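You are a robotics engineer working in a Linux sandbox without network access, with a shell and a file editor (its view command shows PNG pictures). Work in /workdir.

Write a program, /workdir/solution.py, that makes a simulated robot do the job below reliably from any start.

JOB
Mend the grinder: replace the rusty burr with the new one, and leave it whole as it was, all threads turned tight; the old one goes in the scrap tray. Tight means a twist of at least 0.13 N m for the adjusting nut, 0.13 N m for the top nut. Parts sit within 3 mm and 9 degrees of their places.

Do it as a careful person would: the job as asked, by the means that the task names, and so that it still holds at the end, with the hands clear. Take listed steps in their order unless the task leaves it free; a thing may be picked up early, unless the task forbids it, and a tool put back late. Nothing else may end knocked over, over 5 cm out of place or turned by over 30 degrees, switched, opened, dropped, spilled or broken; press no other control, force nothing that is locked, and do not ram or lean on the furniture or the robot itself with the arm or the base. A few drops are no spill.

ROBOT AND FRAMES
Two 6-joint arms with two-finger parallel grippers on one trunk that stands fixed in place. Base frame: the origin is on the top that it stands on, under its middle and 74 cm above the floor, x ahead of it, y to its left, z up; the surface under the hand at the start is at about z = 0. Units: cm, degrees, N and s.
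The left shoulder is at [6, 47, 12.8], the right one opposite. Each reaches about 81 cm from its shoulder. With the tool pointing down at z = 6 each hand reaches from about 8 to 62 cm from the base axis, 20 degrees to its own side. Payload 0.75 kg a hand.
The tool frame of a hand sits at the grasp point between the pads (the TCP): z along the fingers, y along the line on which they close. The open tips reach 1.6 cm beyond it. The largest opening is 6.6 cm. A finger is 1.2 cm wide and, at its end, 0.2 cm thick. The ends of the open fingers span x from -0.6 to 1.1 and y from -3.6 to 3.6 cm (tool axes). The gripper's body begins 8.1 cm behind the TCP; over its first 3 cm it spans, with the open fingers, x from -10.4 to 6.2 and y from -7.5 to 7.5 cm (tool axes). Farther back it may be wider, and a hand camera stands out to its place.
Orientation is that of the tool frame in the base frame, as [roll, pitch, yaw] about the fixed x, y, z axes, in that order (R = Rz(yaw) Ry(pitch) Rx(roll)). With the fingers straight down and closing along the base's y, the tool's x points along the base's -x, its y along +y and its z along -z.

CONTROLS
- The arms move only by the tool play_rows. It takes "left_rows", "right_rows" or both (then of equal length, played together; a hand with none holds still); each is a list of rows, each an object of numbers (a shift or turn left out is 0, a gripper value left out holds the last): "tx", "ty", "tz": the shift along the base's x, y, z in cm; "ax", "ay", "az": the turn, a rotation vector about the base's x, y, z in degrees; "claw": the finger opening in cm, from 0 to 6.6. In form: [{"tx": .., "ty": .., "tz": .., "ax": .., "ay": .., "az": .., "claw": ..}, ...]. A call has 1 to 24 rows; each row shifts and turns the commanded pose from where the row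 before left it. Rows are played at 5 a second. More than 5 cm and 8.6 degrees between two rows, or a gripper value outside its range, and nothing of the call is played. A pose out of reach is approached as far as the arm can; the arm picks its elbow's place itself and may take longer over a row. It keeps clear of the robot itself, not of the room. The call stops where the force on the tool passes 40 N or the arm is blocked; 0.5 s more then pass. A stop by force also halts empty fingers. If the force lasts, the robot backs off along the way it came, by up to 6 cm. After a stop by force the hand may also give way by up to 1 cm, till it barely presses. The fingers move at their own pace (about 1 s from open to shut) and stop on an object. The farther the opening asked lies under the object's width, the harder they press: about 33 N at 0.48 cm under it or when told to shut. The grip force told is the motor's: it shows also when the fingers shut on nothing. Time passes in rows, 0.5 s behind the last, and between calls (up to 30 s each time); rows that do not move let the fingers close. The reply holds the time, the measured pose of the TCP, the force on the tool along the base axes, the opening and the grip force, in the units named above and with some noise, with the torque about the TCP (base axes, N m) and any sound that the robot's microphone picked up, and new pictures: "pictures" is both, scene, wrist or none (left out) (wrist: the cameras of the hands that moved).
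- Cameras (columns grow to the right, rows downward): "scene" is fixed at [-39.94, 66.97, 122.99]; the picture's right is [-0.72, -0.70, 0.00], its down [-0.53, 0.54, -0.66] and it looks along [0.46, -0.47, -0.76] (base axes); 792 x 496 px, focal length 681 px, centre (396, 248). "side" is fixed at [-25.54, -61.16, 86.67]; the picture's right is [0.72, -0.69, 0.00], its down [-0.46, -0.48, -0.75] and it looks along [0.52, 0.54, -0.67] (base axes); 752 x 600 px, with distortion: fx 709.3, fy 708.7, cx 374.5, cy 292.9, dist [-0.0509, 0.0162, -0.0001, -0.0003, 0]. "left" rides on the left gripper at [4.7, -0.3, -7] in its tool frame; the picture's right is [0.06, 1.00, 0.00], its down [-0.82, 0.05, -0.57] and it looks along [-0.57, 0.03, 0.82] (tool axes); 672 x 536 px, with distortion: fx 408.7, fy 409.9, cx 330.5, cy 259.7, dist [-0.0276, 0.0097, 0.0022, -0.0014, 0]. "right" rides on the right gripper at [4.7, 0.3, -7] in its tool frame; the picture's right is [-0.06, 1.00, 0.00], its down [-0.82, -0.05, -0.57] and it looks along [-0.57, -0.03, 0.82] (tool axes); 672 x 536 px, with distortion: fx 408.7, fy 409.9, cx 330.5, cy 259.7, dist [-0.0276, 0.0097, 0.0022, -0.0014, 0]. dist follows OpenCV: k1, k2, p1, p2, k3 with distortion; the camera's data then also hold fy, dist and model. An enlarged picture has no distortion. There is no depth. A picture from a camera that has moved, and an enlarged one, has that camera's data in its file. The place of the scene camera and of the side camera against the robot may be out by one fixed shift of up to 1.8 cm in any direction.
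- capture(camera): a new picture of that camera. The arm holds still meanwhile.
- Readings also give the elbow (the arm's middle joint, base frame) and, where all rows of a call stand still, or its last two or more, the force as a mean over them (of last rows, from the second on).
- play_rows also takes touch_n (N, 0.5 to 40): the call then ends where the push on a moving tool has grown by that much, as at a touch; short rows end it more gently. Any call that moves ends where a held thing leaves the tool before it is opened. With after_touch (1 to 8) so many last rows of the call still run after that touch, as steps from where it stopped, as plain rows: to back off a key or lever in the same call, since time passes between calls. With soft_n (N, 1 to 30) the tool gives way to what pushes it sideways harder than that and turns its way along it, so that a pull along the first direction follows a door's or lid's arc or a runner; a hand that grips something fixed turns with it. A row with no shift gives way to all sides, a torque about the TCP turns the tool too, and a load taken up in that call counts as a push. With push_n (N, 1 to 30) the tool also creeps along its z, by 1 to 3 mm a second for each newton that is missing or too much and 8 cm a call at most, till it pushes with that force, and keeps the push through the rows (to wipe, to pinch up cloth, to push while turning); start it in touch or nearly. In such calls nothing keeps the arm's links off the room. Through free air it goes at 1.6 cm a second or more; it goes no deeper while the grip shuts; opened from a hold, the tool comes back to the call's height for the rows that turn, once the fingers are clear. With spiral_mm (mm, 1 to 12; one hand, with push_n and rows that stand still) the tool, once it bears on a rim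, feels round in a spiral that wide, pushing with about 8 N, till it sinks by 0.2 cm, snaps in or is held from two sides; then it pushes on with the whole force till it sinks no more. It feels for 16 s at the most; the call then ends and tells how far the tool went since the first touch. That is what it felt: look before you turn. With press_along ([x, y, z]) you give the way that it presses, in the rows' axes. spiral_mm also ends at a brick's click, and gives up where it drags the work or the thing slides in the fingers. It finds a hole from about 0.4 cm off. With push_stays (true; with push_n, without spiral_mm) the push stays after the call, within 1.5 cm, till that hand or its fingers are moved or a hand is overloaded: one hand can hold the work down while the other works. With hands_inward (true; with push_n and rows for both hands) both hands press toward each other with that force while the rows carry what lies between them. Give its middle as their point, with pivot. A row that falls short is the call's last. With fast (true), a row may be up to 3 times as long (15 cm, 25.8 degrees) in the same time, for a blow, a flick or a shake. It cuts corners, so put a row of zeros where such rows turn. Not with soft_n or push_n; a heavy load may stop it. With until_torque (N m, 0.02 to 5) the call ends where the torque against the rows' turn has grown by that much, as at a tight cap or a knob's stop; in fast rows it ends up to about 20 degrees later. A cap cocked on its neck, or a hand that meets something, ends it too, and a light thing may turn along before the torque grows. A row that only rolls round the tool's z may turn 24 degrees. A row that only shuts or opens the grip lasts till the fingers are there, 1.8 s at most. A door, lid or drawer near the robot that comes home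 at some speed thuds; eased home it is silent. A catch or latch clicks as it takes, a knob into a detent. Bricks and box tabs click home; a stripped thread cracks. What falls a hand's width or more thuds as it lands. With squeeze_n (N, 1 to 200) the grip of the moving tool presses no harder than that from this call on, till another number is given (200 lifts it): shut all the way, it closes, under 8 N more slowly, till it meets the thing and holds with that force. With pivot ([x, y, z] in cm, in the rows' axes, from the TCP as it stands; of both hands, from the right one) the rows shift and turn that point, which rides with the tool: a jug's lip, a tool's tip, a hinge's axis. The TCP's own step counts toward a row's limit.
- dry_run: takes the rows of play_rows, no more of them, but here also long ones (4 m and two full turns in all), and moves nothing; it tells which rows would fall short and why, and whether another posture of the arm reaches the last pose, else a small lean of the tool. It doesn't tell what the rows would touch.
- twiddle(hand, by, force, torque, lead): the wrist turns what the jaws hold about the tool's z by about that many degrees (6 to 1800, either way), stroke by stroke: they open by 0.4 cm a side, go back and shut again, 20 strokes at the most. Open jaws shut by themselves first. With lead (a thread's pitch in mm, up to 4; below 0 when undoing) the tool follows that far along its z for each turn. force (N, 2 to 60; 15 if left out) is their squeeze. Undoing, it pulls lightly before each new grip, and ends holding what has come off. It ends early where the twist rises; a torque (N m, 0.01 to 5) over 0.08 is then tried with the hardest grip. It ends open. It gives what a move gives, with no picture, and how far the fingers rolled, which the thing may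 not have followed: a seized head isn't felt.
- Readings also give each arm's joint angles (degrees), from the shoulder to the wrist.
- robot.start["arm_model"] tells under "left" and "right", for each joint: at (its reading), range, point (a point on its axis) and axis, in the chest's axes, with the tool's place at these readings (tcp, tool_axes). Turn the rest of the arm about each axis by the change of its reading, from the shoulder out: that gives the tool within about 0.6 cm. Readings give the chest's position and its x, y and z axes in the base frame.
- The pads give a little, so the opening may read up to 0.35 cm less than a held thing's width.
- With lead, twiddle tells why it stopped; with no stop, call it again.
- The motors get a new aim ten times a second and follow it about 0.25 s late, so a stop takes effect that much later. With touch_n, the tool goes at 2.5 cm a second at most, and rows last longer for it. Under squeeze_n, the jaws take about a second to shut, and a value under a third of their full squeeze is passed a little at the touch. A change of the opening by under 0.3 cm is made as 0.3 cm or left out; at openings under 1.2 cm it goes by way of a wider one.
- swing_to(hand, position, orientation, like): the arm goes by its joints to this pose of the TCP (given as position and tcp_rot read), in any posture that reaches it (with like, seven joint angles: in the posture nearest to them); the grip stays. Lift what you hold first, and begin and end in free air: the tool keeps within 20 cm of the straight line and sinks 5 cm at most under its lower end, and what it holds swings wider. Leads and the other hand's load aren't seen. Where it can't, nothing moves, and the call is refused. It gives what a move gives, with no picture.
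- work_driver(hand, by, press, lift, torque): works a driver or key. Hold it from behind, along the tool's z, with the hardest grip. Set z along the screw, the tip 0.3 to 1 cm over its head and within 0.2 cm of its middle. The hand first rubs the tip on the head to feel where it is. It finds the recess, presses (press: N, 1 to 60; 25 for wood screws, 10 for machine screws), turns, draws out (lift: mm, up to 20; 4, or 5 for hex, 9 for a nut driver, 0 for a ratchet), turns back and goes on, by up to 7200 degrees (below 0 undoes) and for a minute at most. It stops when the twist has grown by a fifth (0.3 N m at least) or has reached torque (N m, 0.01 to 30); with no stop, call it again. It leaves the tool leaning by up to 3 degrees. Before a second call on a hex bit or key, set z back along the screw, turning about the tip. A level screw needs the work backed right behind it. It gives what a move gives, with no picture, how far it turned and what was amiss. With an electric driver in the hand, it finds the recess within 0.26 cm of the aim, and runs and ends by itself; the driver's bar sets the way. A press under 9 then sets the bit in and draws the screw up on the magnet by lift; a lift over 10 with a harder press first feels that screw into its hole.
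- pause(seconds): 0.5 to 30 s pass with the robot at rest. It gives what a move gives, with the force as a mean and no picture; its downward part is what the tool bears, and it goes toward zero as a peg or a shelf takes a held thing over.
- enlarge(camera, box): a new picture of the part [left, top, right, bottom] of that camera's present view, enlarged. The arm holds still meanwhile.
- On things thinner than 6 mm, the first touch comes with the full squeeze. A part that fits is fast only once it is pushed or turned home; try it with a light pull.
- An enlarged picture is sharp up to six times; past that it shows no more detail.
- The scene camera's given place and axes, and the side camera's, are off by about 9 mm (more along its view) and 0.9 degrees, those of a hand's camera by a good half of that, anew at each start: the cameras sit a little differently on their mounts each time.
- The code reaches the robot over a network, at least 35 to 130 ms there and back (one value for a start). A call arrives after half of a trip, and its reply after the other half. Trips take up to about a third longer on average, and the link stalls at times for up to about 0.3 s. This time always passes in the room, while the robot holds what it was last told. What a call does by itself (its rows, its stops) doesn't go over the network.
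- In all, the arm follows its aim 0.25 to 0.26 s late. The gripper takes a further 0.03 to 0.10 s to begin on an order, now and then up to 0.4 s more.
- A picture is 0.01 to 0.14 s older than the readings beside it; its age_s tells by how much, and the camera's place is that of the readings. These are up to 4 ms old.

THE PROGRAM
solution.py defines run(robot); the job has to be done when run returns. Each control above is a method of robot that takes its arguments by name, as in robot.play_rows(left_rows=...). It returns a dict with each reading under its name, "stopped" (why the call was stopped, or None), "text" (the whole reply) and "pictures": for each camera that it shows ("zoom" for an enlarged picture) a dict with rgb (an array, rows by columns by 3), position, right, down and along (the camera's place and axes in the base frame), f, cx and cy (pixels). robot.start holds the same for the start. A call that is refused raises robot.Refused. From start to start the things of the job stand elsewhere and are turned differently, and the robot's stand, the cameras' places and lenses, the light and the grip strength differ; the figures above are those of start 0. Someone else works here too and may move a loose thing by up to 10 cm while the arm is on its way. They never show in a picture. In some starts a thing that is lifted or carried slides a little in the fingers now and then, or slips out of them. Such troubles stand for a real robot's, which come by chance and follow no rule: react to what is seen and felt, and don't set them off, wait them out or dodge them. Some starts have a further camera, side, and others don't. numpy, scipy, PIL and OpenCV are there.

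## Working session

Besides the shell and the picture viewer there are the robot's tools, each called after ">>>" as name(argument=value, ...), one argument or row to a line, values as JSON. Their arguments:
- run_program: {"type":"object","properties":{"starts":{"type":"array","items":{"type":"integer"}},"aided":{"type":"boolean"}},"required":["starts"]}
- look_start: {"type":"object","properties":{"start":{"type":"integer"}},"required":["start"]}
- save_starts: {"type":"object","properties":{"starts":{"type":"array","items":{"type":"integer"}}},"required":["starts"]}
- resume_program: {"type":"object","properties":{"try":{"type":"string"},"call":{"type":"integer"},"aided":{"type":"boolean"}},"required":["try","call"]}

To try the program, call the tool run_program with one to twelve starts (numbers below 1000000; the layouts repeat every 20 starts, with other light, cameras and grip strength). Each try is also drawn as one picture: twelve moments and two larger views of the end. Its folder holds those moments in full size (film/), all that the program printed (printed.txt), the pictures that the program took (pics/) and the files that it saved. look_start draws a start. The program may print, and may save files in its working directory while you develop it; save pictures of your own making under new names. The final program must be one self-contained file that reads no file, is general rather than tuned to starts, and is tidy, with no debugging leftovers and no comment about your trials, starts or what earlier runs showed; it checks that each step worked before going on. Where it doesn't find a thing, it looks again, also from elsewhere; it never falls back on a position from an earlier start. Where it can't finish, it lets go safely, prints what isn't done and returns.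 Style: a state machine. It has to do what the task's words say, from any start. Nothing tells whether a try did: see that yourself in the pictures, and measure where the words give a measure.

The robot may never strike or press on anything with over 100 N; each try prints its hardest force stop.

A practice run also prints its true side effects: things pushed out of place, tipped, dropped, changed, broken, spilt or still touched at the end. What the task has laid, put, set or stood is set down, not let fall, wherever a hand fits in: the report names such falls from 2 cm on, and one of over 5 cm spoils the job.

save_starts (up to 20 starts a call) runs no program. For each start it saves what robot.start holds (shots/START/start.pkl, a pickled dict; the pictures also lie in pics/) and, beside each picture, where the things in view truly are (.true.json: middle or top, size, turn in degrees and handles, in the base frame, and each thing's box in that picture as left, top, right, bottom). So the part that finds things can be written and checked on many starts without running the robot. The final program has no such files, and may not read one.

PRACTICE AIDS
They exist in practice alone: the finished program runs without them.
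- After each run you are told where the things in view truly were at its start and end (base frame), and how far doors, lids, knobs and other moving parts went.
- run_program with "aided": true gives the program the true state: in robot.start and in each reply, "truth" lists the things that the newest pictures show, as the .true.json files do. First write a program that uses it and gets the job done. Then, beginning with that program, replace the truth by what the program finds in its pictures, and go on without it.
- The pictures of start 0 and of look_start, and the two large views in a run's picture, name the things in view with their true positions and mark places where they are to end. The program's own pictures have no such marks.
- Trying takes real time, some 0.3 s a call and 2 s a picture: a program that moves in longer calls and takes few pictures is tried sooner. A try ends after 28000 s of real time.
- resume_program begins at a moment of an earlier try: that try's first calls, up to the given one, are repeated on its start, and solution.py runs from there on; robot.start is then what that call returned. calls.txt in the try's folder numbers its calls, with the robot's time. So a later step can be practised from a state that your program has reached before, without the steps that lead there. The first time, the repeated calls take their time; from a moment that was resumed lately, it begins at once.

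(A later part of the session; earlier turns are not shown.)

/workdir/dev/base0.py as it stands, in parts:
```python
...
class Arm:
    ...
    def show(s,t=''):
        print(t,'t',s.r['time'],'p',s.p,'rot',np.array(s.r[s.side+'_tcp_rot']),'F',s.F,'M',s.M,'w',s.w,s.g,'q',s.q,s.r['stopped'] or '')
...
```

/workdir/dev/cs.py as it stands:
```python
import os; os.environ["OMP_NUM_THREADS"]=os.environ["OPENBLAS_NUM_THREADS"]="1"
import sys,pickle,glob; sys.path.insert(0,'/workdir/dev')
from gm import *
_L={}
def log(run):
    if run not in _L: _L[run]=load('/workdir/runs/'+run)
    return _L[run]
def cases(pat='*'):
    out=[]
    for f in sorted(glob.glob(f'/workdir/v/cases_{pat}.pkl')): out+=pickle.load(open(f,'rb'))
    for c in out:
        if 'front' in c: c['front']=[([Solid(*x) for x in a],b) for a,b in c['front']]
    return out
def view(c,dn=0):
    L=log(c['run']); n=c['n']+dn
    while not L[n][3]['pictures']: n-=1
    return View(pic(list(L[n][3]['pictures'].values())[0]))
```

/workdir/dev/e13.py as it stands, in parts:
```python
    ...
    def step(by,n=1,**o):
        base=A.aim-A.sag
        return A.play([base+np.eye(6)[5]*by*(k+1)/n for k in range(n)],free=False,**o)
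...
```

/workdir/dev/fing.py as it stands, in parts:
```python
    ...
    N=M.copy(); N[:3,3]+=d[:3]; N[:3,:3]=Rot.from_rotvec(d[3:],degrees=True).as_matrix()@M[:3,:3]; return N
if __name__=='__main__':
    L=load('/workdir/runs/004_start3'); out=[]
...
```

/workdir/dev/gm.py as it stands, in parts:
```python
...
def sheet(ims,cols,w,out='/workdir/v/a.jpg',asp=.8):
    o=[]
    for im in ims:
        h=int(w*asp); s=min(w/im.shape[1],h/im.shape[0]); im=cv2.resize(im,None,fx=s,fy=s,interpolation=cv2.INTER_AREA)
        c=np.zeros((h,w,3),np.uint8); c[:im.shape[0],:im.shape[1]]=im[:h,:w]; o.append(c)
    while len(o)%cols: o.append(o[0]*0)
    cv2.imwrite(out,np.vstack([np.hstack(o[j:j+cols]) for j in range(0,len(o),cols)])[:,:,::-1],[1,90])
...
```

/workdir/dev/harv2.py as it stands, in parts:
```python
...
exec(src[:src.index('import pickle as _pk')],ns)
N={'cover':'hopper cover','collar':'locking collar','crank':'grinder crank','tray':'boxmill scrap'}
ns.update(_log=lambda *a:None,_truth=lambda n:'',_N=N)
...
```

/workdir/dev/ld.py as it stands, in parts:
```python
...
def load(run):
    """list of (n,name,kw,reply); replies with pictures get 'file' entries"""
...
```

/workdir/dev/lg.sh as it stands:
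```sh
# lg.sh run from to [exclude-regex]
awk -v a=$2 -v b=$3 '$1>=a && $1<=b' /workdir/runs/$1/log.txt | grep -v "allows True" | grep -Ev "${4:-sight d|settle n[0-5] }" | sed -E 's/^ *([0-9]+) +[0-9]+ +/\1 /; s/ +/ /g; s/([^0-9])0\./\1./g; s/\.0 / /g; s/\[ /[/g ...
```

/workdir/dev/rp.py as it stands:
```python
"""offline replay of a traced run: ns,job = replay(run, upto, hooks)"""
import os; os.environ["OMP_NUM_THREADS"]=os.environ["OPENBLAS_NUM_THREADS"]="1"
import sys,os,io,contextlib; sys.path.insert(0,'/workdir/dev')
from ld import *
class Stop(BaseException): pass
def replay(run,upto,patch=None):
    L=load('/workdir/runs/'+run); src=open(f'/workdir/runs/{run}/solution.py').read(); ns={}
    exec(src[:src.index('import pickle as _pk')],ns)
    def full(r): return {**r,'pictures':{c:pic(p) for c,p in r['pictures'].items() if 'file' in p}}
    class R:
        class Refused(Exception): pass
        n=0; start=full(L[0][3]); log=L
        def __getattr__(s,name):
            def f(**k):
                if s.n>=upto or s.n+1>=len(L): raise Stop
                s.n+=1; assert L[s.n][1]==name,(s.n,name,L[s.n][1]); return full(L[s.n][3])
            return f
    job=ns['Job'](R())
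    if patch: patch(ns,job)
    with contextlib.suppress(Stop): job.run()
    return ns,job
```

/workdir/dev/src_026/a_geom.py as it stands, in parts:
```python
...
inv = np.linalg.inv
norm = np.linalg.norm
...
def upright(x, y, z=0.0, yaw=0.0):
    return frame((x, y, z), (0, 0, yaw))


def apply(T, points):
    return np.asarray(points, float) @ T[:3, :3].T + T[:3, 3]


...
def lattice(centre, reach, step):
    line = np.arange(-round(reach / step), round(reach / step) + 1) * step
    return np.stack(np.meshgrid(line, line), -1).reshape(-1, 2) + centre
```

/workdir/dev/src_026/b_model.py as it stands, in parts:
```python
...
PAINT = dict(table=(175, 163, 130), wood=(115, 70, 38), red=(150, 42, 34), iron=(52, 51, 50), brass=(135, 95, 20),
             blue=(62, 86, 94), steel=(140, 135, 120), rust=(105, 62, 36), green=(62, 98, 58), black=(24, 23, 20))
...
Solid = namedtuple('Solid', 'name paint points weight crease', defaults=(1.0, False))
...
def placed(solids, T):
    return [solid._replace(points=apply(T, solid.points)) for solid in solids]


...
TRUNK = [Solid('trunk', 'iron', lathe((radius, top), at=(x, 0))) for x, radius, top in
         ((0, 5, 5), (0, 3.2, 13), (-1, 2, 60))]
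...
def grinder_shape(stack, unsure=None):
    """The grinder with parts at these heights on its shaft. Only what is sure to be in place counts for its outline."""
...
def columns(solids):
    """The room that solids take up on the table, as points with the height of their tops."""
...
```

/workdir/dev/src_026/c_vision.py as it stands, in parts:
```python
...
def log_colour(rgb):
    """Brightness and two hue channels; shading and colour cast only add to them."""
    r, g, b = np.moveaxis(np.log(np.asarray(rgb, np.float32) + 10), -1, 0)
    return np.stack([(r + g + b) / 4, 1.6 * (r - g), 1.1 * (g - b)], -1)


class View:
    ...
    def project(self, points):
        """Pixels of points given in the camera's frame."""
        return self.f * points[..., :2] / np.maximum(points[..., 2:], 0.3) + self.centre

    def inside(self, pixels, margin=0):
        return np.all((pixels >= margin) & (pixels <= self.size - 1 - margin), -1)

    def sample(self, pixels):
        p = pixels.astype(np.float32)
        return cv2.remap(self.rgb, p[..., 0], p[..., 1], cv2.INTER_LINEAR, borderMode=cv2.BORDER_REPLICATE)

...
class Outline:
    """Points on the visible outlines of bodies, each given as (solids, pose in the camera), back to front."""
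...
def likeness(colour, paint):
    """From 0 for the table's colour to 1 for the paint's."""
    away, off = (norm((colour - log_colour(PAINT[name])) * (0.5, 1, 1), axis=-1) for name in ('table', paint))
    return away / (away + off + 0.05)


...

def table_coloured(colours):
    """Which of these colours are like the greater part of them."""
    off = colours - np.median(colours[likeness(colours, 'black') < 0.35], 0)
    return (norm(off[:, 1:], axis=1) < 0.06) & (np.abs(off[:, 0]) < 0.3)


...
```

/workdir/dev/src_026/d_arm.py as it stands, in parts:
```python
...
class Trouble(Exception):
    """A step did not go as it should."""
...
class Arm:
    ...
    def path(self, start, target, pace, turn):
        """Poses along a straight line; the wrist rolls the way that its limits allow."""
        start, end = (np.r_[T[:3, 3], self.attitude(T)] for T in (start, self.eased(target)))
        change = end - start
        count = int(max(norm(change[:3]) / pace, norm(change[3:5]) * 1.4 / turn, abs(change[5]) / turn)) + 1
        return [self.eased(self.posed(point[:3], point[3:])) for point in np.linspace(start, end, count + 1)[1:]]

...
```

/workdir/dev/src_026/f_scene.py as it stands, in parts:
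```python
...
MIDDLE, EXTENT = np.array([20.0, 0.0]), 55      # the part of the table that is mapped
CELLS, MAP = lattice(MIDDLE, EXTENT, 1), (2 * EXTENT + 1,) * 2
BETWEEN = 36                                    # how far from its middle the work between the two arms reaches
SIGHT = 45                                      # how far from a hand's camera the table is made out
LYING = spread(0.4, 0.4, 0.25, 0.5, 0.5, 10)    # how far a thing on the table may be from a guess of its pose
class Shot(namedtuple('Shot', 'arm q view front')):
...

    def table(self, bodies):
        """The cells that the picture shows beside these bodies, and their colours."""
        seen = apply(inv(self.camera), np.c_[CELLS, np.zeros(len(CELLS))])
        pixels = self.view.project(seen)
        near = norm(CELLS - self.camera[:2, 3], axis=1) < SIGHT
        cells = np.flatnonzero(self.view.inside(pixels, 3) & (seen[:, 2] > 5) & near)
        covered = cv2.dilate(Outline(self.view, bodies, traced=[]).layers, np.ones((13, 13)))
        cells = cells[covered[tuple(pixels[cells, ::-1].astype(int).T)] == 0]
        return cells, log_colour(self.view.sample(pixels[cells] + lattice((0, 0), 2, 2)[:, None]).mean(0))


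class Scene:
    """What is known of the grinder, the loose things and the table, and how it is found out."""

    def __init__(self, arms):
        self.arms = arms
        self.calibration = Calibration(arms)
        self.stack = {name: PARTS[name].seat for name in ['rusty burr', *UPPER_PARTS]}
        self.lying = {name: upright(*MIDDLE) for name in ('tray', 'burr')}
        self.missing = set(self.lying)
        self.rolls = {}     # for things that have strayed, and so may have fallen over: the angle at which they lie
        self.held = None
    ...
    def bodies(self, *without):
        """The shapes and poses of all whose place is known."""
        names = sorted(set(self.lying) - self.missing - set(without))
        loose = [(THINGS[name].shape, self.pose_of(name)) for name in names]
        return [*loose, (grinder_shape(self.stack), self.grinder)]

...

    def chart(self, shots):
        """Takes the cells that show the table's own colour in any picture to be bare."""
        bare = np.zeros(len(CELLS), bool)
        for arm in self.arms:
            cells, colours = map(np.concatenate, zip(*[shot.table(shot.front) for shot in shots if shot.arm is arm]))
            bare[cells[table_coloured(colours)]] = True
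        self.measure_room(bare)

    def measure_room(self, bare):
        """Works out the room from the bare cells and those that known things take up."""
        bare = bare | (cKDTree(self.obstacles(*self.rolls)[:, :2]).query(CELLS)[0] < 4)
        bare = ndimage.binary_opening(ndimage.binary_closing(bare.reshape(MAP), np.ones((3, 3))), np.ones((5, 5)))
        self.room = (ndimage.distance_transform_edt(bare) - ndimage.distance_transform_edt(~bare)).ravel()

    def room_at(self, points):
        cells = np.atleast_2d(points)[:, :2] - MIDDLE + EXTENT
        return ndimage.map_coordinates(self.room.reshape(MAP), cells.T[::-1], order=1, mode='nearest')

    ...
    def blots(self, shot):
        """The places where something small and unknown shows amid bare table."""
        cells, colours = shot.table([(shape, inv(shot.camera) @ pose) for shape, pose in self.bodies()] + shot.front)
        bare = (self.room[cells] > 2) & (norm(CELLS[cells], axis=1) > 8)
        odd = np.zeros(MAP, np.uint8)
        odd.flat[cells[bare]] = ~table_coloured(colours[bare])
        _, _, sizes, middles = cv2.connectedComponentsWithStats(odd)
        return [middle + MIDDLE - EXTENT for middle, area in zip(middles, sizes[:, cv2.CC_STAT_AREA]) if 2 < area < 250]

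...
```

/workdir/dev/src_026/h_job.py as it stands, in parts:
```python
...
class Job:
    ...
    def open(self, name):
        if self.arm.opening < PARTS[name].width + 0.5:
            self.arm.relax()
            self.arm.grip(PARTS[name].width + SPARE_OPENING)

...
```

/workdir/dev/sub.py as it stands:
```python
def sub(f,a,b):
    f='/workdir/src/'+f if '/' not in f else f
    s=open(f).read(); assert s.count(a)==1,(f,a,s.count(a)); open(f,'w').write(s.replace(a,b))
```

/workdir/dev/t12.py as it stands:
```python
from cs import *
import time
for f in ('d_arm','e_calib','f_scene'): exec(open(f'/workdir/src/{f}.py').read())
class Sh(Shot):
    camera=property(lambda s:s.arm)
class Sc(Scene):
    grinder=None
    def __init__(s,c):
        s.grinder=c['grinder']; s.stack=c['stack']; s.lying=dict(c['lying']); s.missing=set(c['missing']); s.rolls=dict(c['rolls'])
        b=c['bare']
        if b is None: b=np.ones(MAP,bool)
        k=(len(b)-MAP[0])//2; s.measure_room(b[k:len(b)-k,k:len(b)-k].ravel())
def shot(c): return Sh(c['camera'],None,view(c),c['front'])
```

View /workdir/v/a.jpg

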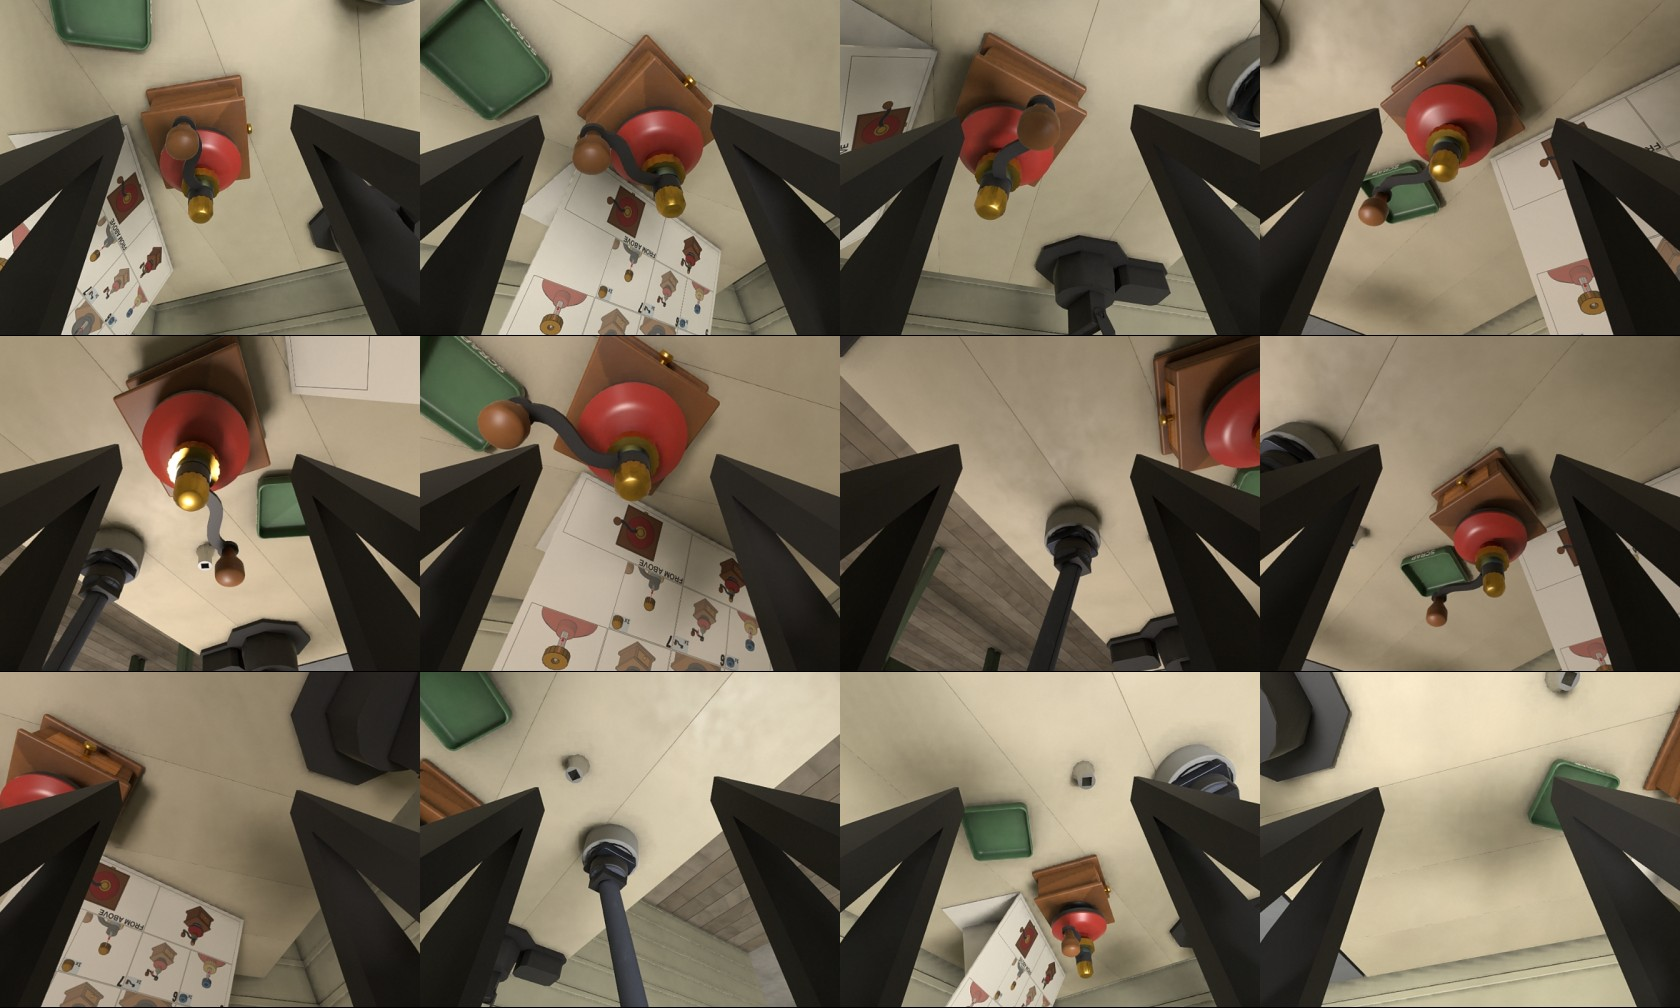

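```bash
cd /workdir && cat > dev/t27.py <<'E'
# cache per-shot cells/colours for surveys
from t12 import *
out={}
for f in sorted(glob.glob('/workdir/v/survey_*.pkl')):
    S=pickle.load(open(f,'rb')); rec=[]
    for c in S['shots']:
        c['front']=[([Solid(*x) for x in a],b) for a,b in c['front']]; sh=shot(c)
        cells,col=sh.table([(grinder_shape(S['stack']),inv(sh.camera)@S['grinder'])]+sh.front)
        rec.append((c['side'],cells,col,sh.camera))
    out[S['run']]=dict(rec=rec,T=S['T'],grinder=S['grinder'],stack=S['stack']); _L.clear() if '_L' in globals() else None
pickle.dump(out,open('/workdir/v/cells.pkl','wb'))
E
cat > dev/t28.py <<'E'
from t12 import *
D=pickle.load(open('/workdir/v/cells.pkl','rb'))
def offs(d):
    o=[]
    for side in('left','right'):
        rec=[r for r in d['rec'] if r[0]==side]; col=np.concatenate([r[2] for r in rec]); m=np.median(col[likeness(col,'black')<.35],0)
        o+=[(r[1],r[2]-m,r[2]) for r in rec]
    return o
def panel(a,d,S=3):
    im=cv2.resize(np.ascontiguousarray(a.reshape(*MAP,-1)*np.ones(3)).clip(0,255).astype(np.uint8),None,fx=S,fy=S,interpolation=0)
    px=lambda p:((np.array(p)-MIDDLE+EXTENT+.5)*S).astype(np.int32)
    t=d['T'].get('leaflet')
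    if t: cv2.polylines(im,[px(apply(upright(*t['centre'][:2],0,t['yaw']),[(21*a,9.65*b,0) for a,b in((1,1),(1,-1),(-1,-1),(-1,1))])[:,:2])],True,(255,0,0),1)
    cv2.circle(im,tuple(px(d['grinder'][:2,3]).tolist()),7*S,(255,120,0),1)
    return np.ascontiguousarray(im.transpose(1,0,2)[::-1,::-1][:85*S])
if __name__=='__main__':
    ims=[]
    for run,d in D.items():
        n=np.zeros(len(CELLS)); s=np.zeros((len(CELLS),3))
        for cells,off,col in offs(d):
            k=likeness(col,'black')<.35; n[cells[k]]+=1; s[cells[k]]+=off[k]
        m=s/np.maximum(n,1)[:,None]
        im=panel((128+np.c_[m[:,1]*1000,m[:,0]*100,-m[:,2]*1000])*(n>0)[:,None],d); cv2.putText(im,run[-3:],(4,20),0,.6,(255,255,0),2); ims.append(im)
    sheet(ims,5,333,asp=.77)
E
cd dev; python t27.py && python t28.py
```

```text
(no output)
```

View /workdir/v/a.jpg

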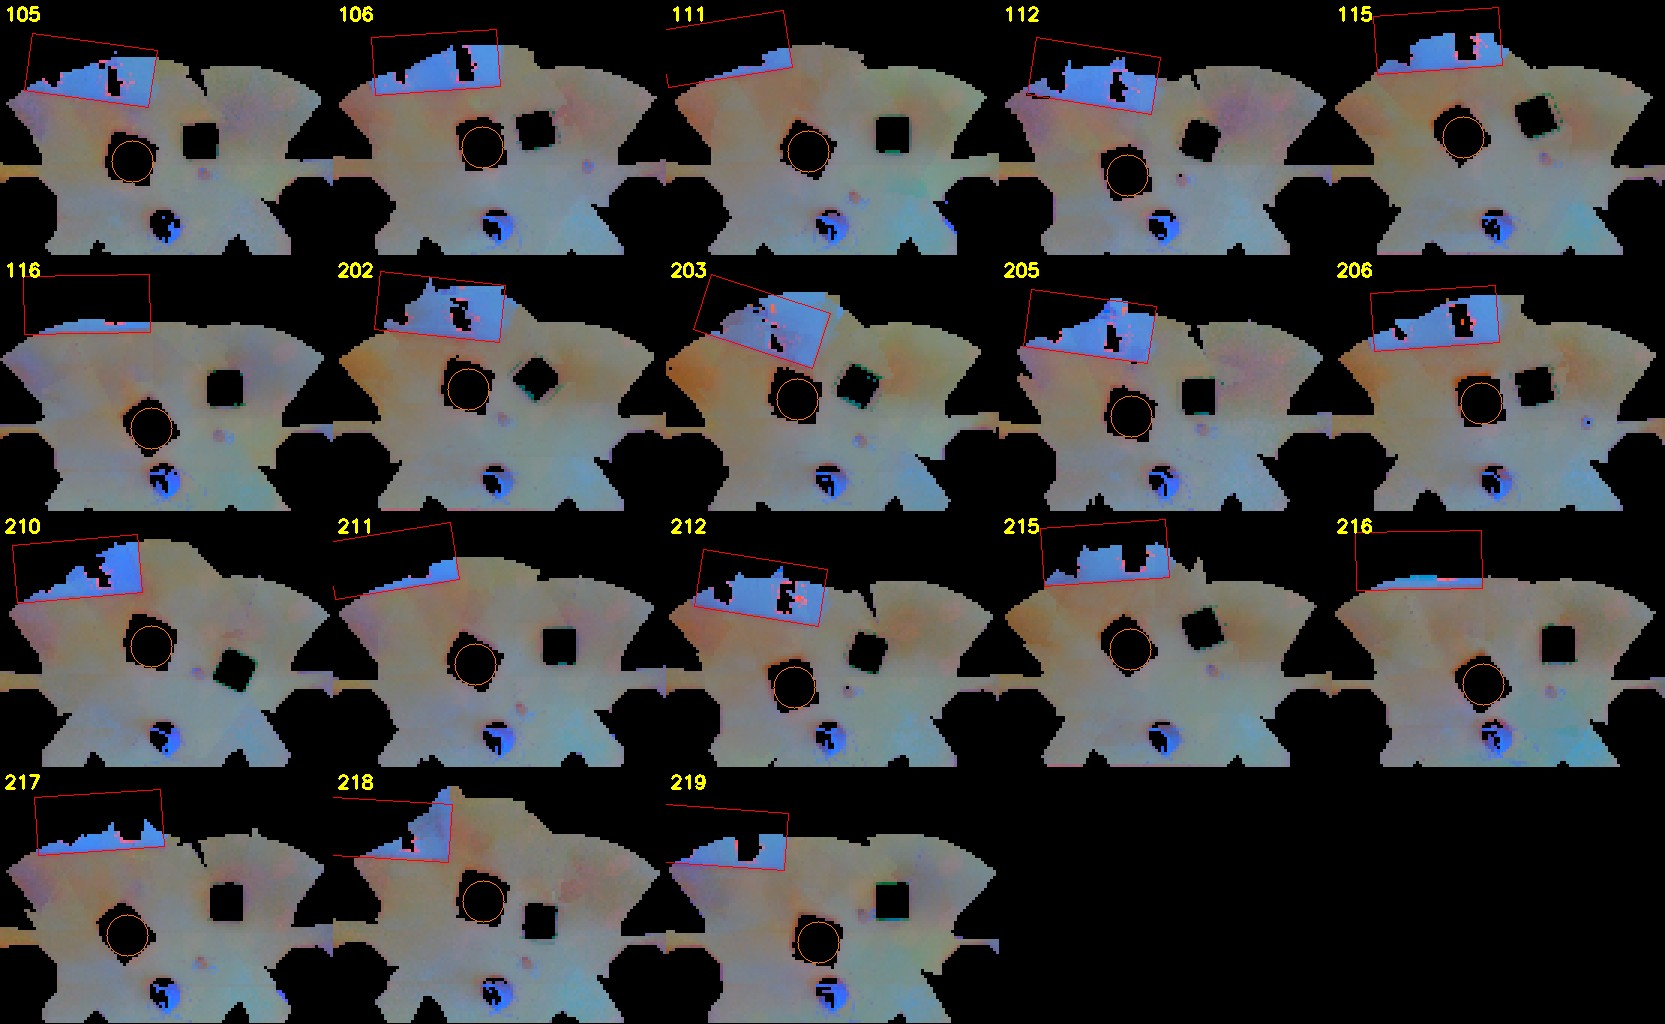

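```bash
cd /workdir/dev && cat > t29.py <<'E'
from t28 import *
ims=[]
for run,d in D.items():
    n=np.zeros(len(CELLS)); s=np.zeros(len(CELLS))
    for cells,off,col in offs(d):
        k=likeness(col,'black')<.35; n[cells[k]]+=1; s[cells[k]]+=off[k,2]
    m=np.where(n>0,s/np.maximum(n,1),1).reshape(MAP)
    t=d['T']['leaflet']; p=apply(inv(upright(*t['centre'][:2],0,t['yaw'])),np.c_[CELLS,0*n]); depth=np.minimum(21-abs(p[:,0]),9.65-abs(p[:,1]))
    known=cKDTree(columns(TRUNK+placed(grinder_shape(d['stack']),d['grinder']))[:,:2]).query(CELLS)[0]<4
    res=[]
    for size,th in((3,.015),(3,.02),(3,.025),(3,.03),(3,.04),(5,.025),(5,.03),(5,.04),(5,.05),(5,.06)):
        even=ndimage.morphological_gradient(m,size=(size,size))<th
        lab,k=ndimage.label(ndimage.binary_opening(even,np.ones((3,3)))); b=lab==1+np.argmax(np.bincount(lab.ravel())[1:])
        b=ndimage.binary_dilation(b,np.ones((size,size)))
        res.append('%4.1f/%4d'%(depth[b.ravel()].max(),(b.ravel()&(CELLS[:,0]>0)).sum()))
        if (size,th)==(5,.04):
            im=panel((b.ravel()*150+known*80)[:,None],d); cv2.putText(im,run[-3:],(4,20),0,.6,(255,255,0),2); ims.append(im)
    print(run[-3:],*res)
sheet(ims,5,333,asp=.77)
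E
python t29.py
```

```text
105 -28.5/ 546 -28.5/ 546 -0.1/3450  0.1/3582  0.3/3675 -28.5/ 541 -0.1/2926 -0.0/3501  0.2/3565  0.2/3597
106 -26.7/ 568  0.1/3647  0.1/3778  0.1/3808  0.2/3828  0.1/3451  0.1/3594  0.2/3667  0.3/3686  0.3/3696
111 -0.2/3487 -0.2/3976 -0.0/4099  0.1/4138  0.2/4190 -0.0/3702  0.1/3982  0.2/4057  0.2/4090  0.3/4105
112 -27.1/ 552  0.1/3317  0.3/3474  0.3/3512  0.3/3601 -27.1/ 547  0.1/3338  0.3/3439  0.3/3469  0.4/3483
115 -0.1/3319 -0.0/3738  0.0/3901  0.0/3928  0.3/3980  0.0/3599  0.0/3803  0.2/3928  0.3/3961  0.4/3973
116 -33.2/ 564  0.3/3679  0.4/3796  0.4/3826  0.6/3900  0.3/3505  0.3/3675  0.6/3821  0.6/3868  1.0/3887
202 -34.9/ 566  0.1/3664  0.1/3757  0.2/3849  0.3/3914 -34.9/ 555  0.2/3614  0.3/3770  0.3/3805  0.4/3831
203 -32.5/ 600 -0.2/3325 -0.2/3457 -0.2/3568  0.1/3644 -32.5/ 584 -0.6/3059  0.1/3478  0.1/3525  0.7/3571
205 -28.5/ 566  0.1/3119  0.2/3513  0.2/3595  0.3/3651 -28.5/ 555 -28.5/ 555  0.3/3511  0.4/3561  0.5/3587
206 -26.8/ 567 -0.1/3407  0.0/3613  0.1/3738  0.1/3821 -26.8/ 551  0.1/3313  0.1/3576  0.2/3627  0.3/3645
210 -28.8/ 566 -0.0/3983  0.0/4137  0.0/4247  0.2/4287 -28.8/ 555  0.0/4025  0.2/4105  0.3/4128  0.5/4140
211 -0.2/3643  0.0/3971  0.0/4118  0.0/4159  0.2/4218 -0.0/3839  0.0/3991  0.0/4075  0.2/4108  0.2/4114
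212 -27.1/ 539  0.2/3280  0.2/3540  0.2/3582  0.3/3627 -27.1/ 534  0.2/3272  0.2/3418  0.4/3471  0.4/3498
215 -0.0/3255  0.0/3783  0.1/3889  0.1/3952  0.3/3985  0.0/3424  0.1/3775  0.3/3926  0.3/3957  0.5/3973
216 -33.2/ 563  0.3/3650  0.3/3765  0.4/3808  0.4/3866 -33.2/ 555  0.4/3708  0.4/3788  0.6/3864  0.6/3876
217 -29.6/ 542 -0.0/3621 -0.0/3838 -0.0/3875  0.1/3962 -29.6/ 542 -0.0/3665  0.1/3813  0.2/3843  0.2/3848
218 -28.6/ 564  0.4/3808  0.4/3993  0.5/4073  0.6/4205 -28.6/ 554 -28.6/ 554  0.6/4027  0.7/4086  0.8/4103
219 -28.0/ 546 -0.2/3488 -0.1/3585  0.1/3672  0.2/3742 -28.0/ 540 -28.0/ 540 -28.0/ 540  0.2/3690  0.3/3733
```

View /workdir/v/a.jpg

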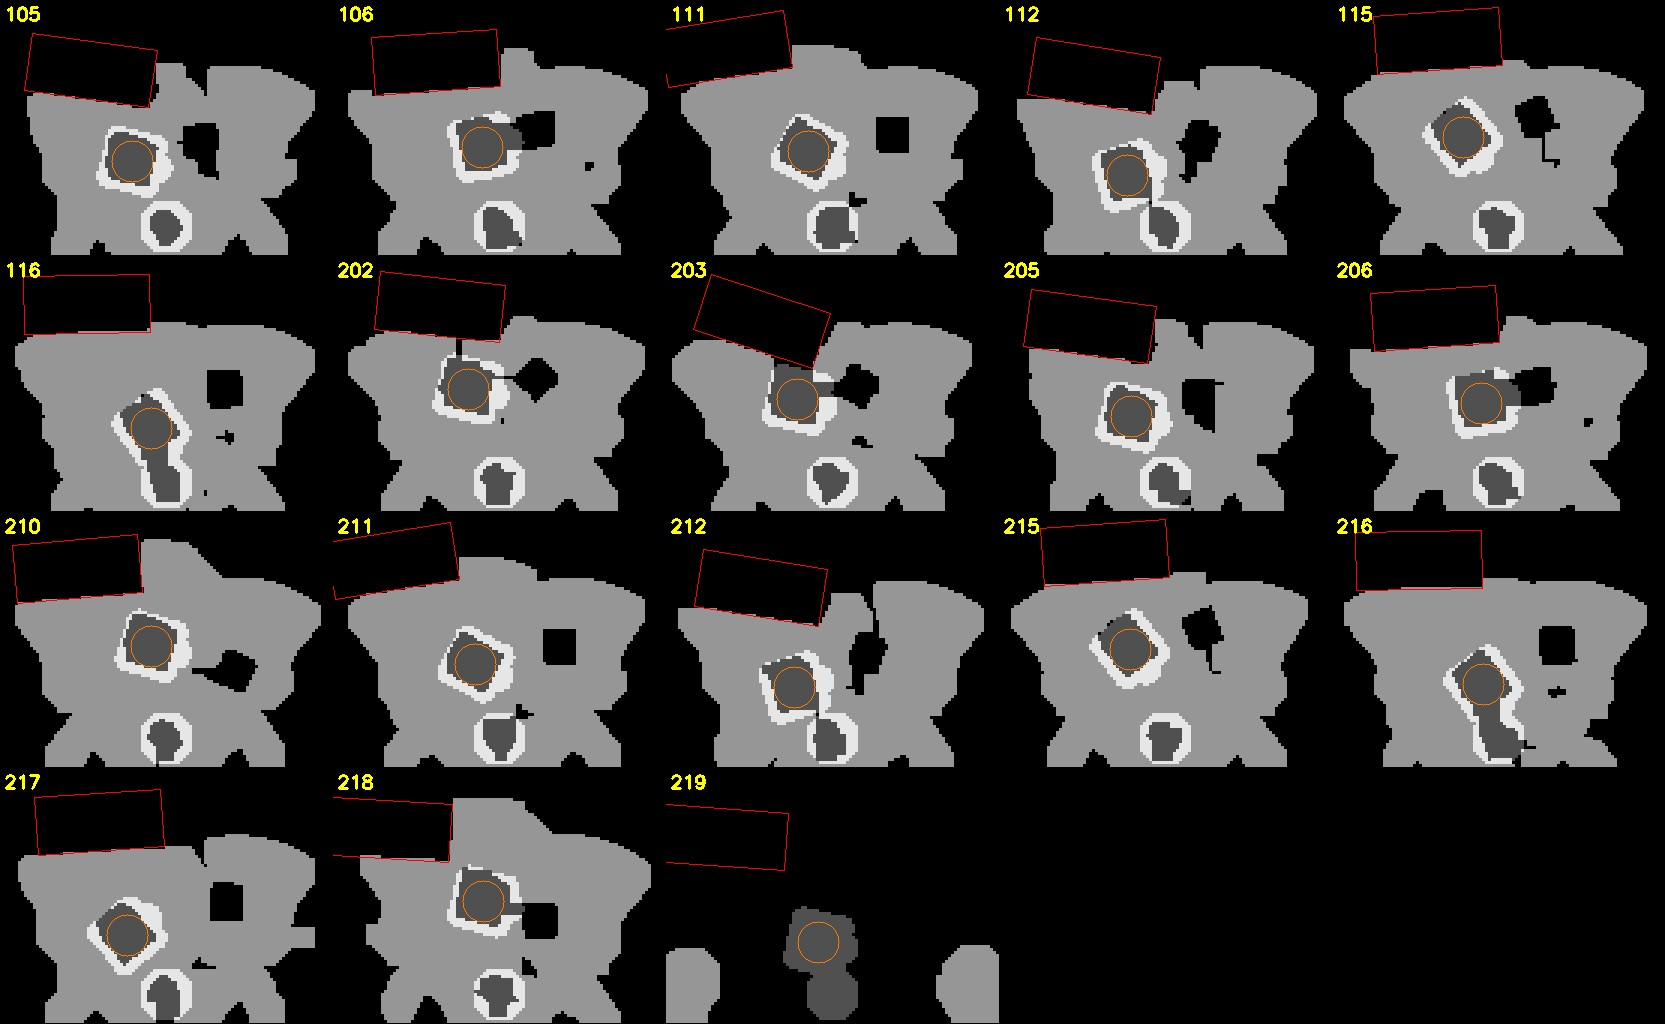

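```bash
cd /workdir && python - <<'E'
import sys,re; sys.path.insert(0,'dev')
from sub import sub
s=open('src/f_scene.py').read()
a=s.index('''
    def table(self, bodies):'''); b=s.index('\n\nclass Scene:')
s=s[:a]+s[b:]
a=s.index('    def chart(self, shots):'); b=s.index('    def measure_room(self, bare):')
s=s[:a]+'''    # ---- the table

    def table(self, shot):
        """The cells that the picture shows beside all that is known, and their colours."""
        view, to_camera = shot.view, inv(shot.camera)
        seen = apply(to_camera, np.c_[CELLS, np.zeros(len(CELLS))])
        pixels = view.project(seen)
        near = norm(CELLS - shot.camera[:2, 3], axis=1) < SIGHT
        cells = np.flatnonzero(view.inside(pixels, 3) & (seen[:, 2] > 5) & near)
        known = [(shape, to_camera @ pose) for shape, pose in self.bodies()] + shot.front
        covered = cv2.dilate(Outline(view, known, traced=[]).layers, np.ones((13, 13)))
        cells = cells[covered[tuple(pixels[cells, ::-1].astype(int).T)] == 0]
        return cells, log_colour(view.sample(pixels[cells] + lattice((0, 0), 2, 2)[:, None]).mean(0))

    def chart(self, shots):
        """Takes the table to be bare as far as its yellow, in the mean of all pictures, goes on without a step."""
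        total, count = np.zeros((2, len(CELLS)))
        for arm in self.arms:
            cells, colours = map(np.concatenate, zip(*[self.table(shot) for shot in shots if shot.arm is arm]))
            np.add.at(total, cells, light(colours) * off_table(colours)[:, 2])
            np.add.at(count, cells, light(colours))
        yellow = np.where(count > 0, total / np.maximum(count, 1), 1).reshape(MAP)
        even = ndimage.binary_opening(ndimage.morphological_gradient(yellow, footprint=PATCH) < 0.03, PATCH)
        labels, number = ndimage.label(even)
        stretches = [labels == k + 1 for k in range(number)]
        table = [stretch for stretch in stretches if stretch.sum() > 300 and abs(yellow[stretch].mean()) < 0.035]
        if not table:
            raise Trouble('the bare table is not to be made out')
        self.measure_room(ndimage.binary_dilation(np.any(table, 0), PATCH).ravel())

'''+s[b:]
open('src/f_scene.py','w').write(s)
sub('f_scene.py','''        bare = ndimage.binary_opening(ndimage.binary_closing(bare.reshape(MAP), np.ones((3, 3))), np.ones((5, 5)))
''','''        bare = ndimage.binary_closing(bare.reshape(MAP), PATCH)
''')
sub('f_scene.py','''CELLS, MAP = lattice(MIDDLE, EXTENT, 1), (2 * EXTENT + 1,) * 2
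''','''CELLS, MAP = lattice(MIDDLE, EXTENT, 1), (2 * EXTENT + 1,) * 2
PATCH = np.ones((3, 3))                         # a cell and its neighbours
''')
sub('f_scene.py','''        cells, colours = shot.table([(shape, inv(shot.camera) @ pose) for shape, pose in self.bodies()] + shot.front)
''','''        cells, colours = self.table(shot)
''')
sub('f_scene.py','''        odd = np.zeros(MAP, np.uint8)
        odd.flat[cells[bare]] = ~table_coloured(colours[bare])
''','''        odd, off = np.zeros(MAP, np.uint8), off_table(colours[bare])
        odd.flat[cells[bare]] = (norm(off[:, 1:], axis=1) > 0.06) | (np.abs(off[:, 0]) > 0.3)
''')
sub('c_vision.py','''def table_coloured(colours):
    """Which of these colours are like the greater part of them."""
    off = colours - np.median(colours[likeness(colours, 'black') < 0.35], 0)
    return (norm(off[:, 1:], axis=1) < 0.06) & (np.abs(off[:, 0]) < 0.3)
''','''def light(colours):
    return likeness(colours, 'black') < 0.35


def off_table(colours):
    """How these colours differ from that of the table, which most of the light ones show."""
    return colours - np.median([log_colour(PAINT['table']), *colours[light(colours)]], 0)
''')
E
cat > dev/t30.py <<'E'
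from t28 import *
ims=[]
class A:
    def __init__(s,side): s.side=side
class Sh2(Shot):
    camera=property(lambda s:s.q)
for f in sorted(glob.glob('/workdir/v/survey_%s*.pkl'%(sys.argv[1] if len(sys.argv)>1 else ''))):
    S=pickle.load(open(f,'rb')); arms={k:A(k) for k in('left','right')}
    sc=Sc(dict(grinder=S['grinder'],stack=S['stack'],lying={},missing=[],rolls={},bare=None)); sc.arms=list(arms.values())
    sc.chart([Sh2(arms[c['side']],c['camera'],view(c),[([Solid(*x) for x in a],b) for a,b in c['front']]) for c in S['shots']])
    T=S['T']; sc.lying['tray']=upright(*T['boxmill scrap']['top'][:2],0,T['boxmill scrap']['yaw']); sc.measure_room(sc.room>0)
    r=sc.room_at(T['burr']['centre'])[0]; sc.lying['burr']=upright(*T['burr']['centre'][:2]); sc.measure_room(sc.room>0)
    t=T['leaflet']; p=apply(inv(upright(*t['centre'][:2],0,t['yaw'])),np.c_[CELLS,0*sc.room]); depth=np.minimum(21-abs(p[:,0]),9.65-abs(p[:,1]))
    print(S['run'][-3:],'%.1f %.1f;'%(r,depth[sc.room>0].max()),end=' ')
    im=panel(((sc.room>0)*90+sc.room*5)[:,None],S); cv2.putText(im,S['run'][-3:],(4,20),0,.6,(255,255,0),2); ims.append(im)
sheet(ims,6,270,asp=.77)
E
cd dev; python t30.py
```

```text
105 -1.1 0.1; 106 10.5 0.1; 111 -1.4 0.1; 112 -0.4 0.3; 115 22.3 0.0; 116 -1.0 0.4; 202 27.8 0.3; 203 -1.0 -0.2; 205 -1.1 0.2; 206 11.5 0.1; 210 25.9 0.0; 211 0.2 0.0; 212 25.6 0.4; 215 23.0 0.1; 216 -0.6 0.4; 217 18.4 -0.0; 218 19.5 0.5; 219 24.4 0.1; 
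```

View /workdir/v/a.jpg

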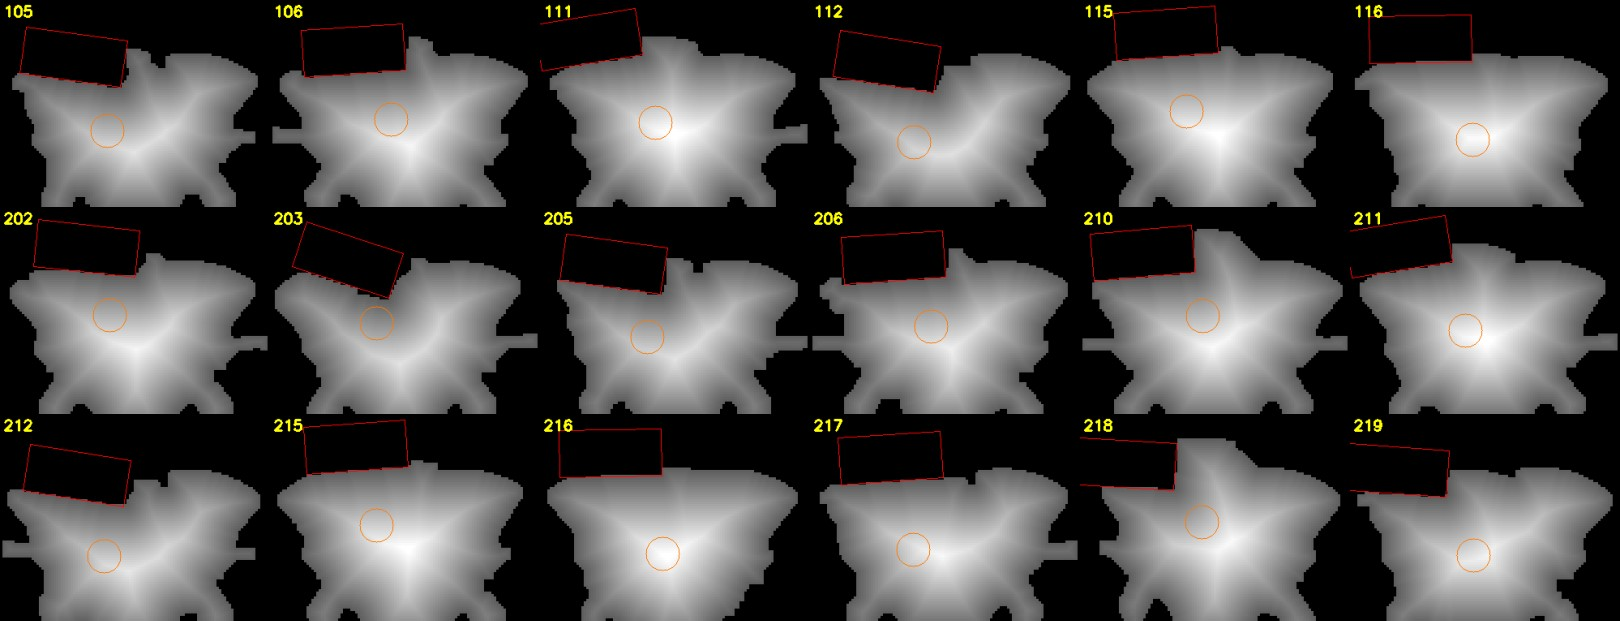

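```bash
cd /workdir; grep -n "Trouble" runs/026_start2{05,10,11,12,16,03}/log.txt | sed -E 's/runs.026_start//; s/.log.txt:[0-9]+://; s/ +/ /g; s/grinder \[.*//' | cut -c1-130; n=$(grep "== fit_on burr" runs/026_start205/log.txt | head -1 | awk '{print $1}'); W=135 bash dev/lg.sh 026_start205 $n $((n+420)) 'sight d|settle|creep True' | head -52
```

```text
205 983 946 -- fit_on left Trouble('the burr does not go down the shaft') 
210 257 304 -- park left Trouble('the left arm did not get through (stopped in row 1 (left hand): the held thing left the tool; th
210 428 489 -- unscrew left Trouble('the left arm did not get through (stopped in row 7 (left hand): the held thing left the tool;
210 637 665 -- lift_off left Trouble('the left arm did not get through (stopped in row 1 (left hand): the held thing left the tool
2101553 1401 -- fit_on left Trouble('the collar does not go down the shaft') 
2101740 1576 -- screw_on left Trouble('the left arm did not get through (stopped in row 5 (left hand): the torque grew by the amou
211 759 825 -- pick_up left Trouble('the adjusting nut is not where it was') 
212 746 761 -- pick_up left Trouble('the fingers do not get round the adjusting nut') 
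2121364 1272 -- fit_on left Trouble('the left arm did not get through (stopped in row 6 (left hand): the held thing left the tool;
216 859 892 -- screw_on left Trouble('the left arm did not get through (stopped in row 5 (left hand): the torque grew by the amoun
203 392 474 -- park left Trouble('something is in the way of the adjusting nut') 
203 994 1026 -- screw_on left Trouble('the grinder is not where it was') 
609 hold d[-.06 .04 .01 .17 -. .26] on [24.18 .84 2.21] y143 t.6 T[[17.2, -12.2] z2.3 y40 t0] .95/141
609 -- pick_up left grinder [21.95 11.52 256.68] T[[21.7, 11.6] z y-103 t0] 
609 == fit_on burr
613 hold d[-.01 -.01 -. -.08 .05 -.] on [-.41 -.06 20.41] y-180 t.6 T[[22.0, 12.1] z20.3 y77 t0] .95/141
620 hold! d[.02 .03 .03 .13 -.12 .08] on [-.02 -.03 19.03] y-180 t.3 T[[22.0, 11.6] z19 y77 t0] .96/141 .94/318
635 creep False to 15.09 [.37 7.49 .77] Fz 0 1 1 1 1 0 0 -0 1 1 1 1 1 2 7 Fxy [-.8 3.2] 
640 hold! d[.01 .01 .01 .31 -.2 .07] on [.14 .05 15.93] y-180 t T[[22.0, 11.4] z15.9 y77 t0] .96/142 .94/315
654 creep False to 15.06 [.38 7.46 .85] Fz -0 1 -0 1 9 Fxy [-.4 1.1] 
659 hold! d[.03 .03 .01 .59 -.59 .16] on [.16 .08 15.84] y180 t.8 T[[22.1, 11.4] z15.8 y76 t1] .95/140 .94/318
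675 creep False to 15.08 [.52 7.48 1.11] Fz -1 0 1 0 1 15 Fxy [-1.5 3.5] 
680 hold! d[.06 .04 .02 .67 -1.14 .23] on [.07 .07 16.17] y-180 t1.2 T[[22.1, 11.4] z16.1 y77 t1] .94/140 .94/310
700 creep False to 15.07 [.41 7.47 1.08] Fz 2 0 0 -1 3 9 Fxy [-.1 .3] 
705 hold! d[.05 .1 .01 1.9 -.9 -.02] on [.02 -.09 15.87] y180 t2.1 T[[22.0, 11.5] z15.7 y76 t2] .95/141 .94/309
725 creep False to 15.07 [.46 7.47 .81] Fz 1 0 0 0 1 8 Fxy [-.1 -1.] 
730 hold! d[.03 .06 .01 1.28 -.6 .] on [.04 .03 15.86] y180 t1.5 T[[22.1, 11.5] z15.8 y76 t1] .95/140 .94/307
750 creep False to 15.05 [.39 7.45 .79] Fz -0 1 0 1 3 12 Fxy [-2.6 1.9] 
755 hold! d[.05 .1 .01 1.87 -.92 .15] on [.15 .05 15.87] y180 t2.1 T[[22.1, 11.4] z15.8 y76 t2] .94/143 .94/304
775 creep False to 15.08 [.42 7.48 .86] Fz 1 0 0 -0 -0 7 Fxy [-1. -.2] 
780 hold! d[.01 .03 . .53 -.22 .03] on [.06 .12 15.95] y180 t.8 T[[22.1, 11.5] z15.9 y77 t1] .93/143 .93/303
796 creep False to 15.09 [.36 7.49 .79] Fz -0 1 -0 1 6 Fxy [-2.1 4.] 
801 hold! d[.01 .01 .01 .13 -.07 .03] on [.11 .19 15.9] y180 t.2 T[[22.2, 11.4] z15.9 y76 t0] .95/143 .94/304
821 creep False to 15.06 [.41 7.46 .84] Fz 2 0 -1 -0 4 12 Fxy [-.9 2.7] 
826 hold! d[.04 .06 .01 1.23 -.87 -.13] on [. -.01 15.87] y-176 t1.6 T[[22.0, 11.5] z15.8 y80 t2] .92/141 .92/303
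845 creep False to 15.09 [.42 7.49 1.08] Fz -0 1 2 0 0 5 13 Fxy [-2.1 3.3] 
850 hold! d[.03 .04 . .86 -.53 .09] on [.07 .01 15.97] y176 t1.1 T[[22.0, 11.5] z15.9 y73 t1] .92/141 .93/300
883 creep False to 11.40 [.34 3.8 .63] Fz -1 -0 0 2 0 1 2 1 1 1 2 1 1 1 2 1 1 5 13 Fxy [-2.1 5.9] 
888 hold! d[.04 .04 .02 .51 -.72 .33] on [.02 .06 12.23] y-180 t.7 T[[22.1, 11.5] z12.2 y77 t1] .73/143 .74/142 .71/297
894 creep False to 11.46 [.05 3.86 .24] Fz 2 4 3 5 14 Fxy [-5.5 10.4] 
899 hold! d[.02 .02 .01 .24 -.29 .11] on [.09 .07 12.32] y180 t.5 T[[22.1, 11.4] z12.4 y76 t0] .75/143 .75/141 .71/298
919 creep False to 11.48 [.26 3.88 .33] Fz -1 2 1 2 6 11 Fxy [-4. 7.2] 
924 hold! d[.01 .01 . .25 -.15 .01] on [.08 -.07 12.15] y180 t.5 T[[21.9, 11.4] z12.1 y77 t0] .72/143 .73/142 .73/299
941 creep False to 11.45 [.16 3.85 .22] Fz 4 6 5 9 12 Fxy [-5.9 8.8] 
946 hold! d[.02 .04 .01 .47 -.25 .1] on [-.04 .05 12.05] y-180 t.8 T[[22.1, 11.5] z12 y77 t1] .73/141 .73/143 .73/298
965 creep False to 11.42 [.16 3.82 .17] Fz -2 4 5 5 14 Fxy [-4.6 11.6] 
970 hold! d[.02 .03 .01 .36 -.25 .01] on [.09 -.02 12.15] y180 t.4 T[[22.0, 11.4] z12.1 y77 t0] .72/142 .72/143 .71/297
981 creep False to 11.44 [.23 3.84 .33] Fz 1 2 2 0 12 Fxy [-3.9 5.1] 
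983 -- fit_on left Trouble('the burr does not go down the shaft') grinder [21.93 11.43 257.13] T[[21.7, 11.5] z y-103 t0] 
983 == recover burr
993 -- recover left grinder [21.93 11.43 257.13] T[[21.7, 11.5] z y-103 t0] 
993 == take_stock burr
999 -- take_stock right grinder [21.98 11.42 257.15] T[[21.7, 11.5] z y-103 t0] 
1001 == fit_on burr
1005 hold d[-.11 -.1 -.03 -1.4 1.83 .16] on [.28 .29 21.35] y-180 t2.1 T[[22.2, 11.2] z21.2 y77 t2] .90/144
1014 hold! d[.02 .03 .03 .02 -.06 -.1] on [.01 -.03 19.15] y-180 t.3 T[[22.0, 11.5] z19.1 y77 t0] .90/144 .91/301
```

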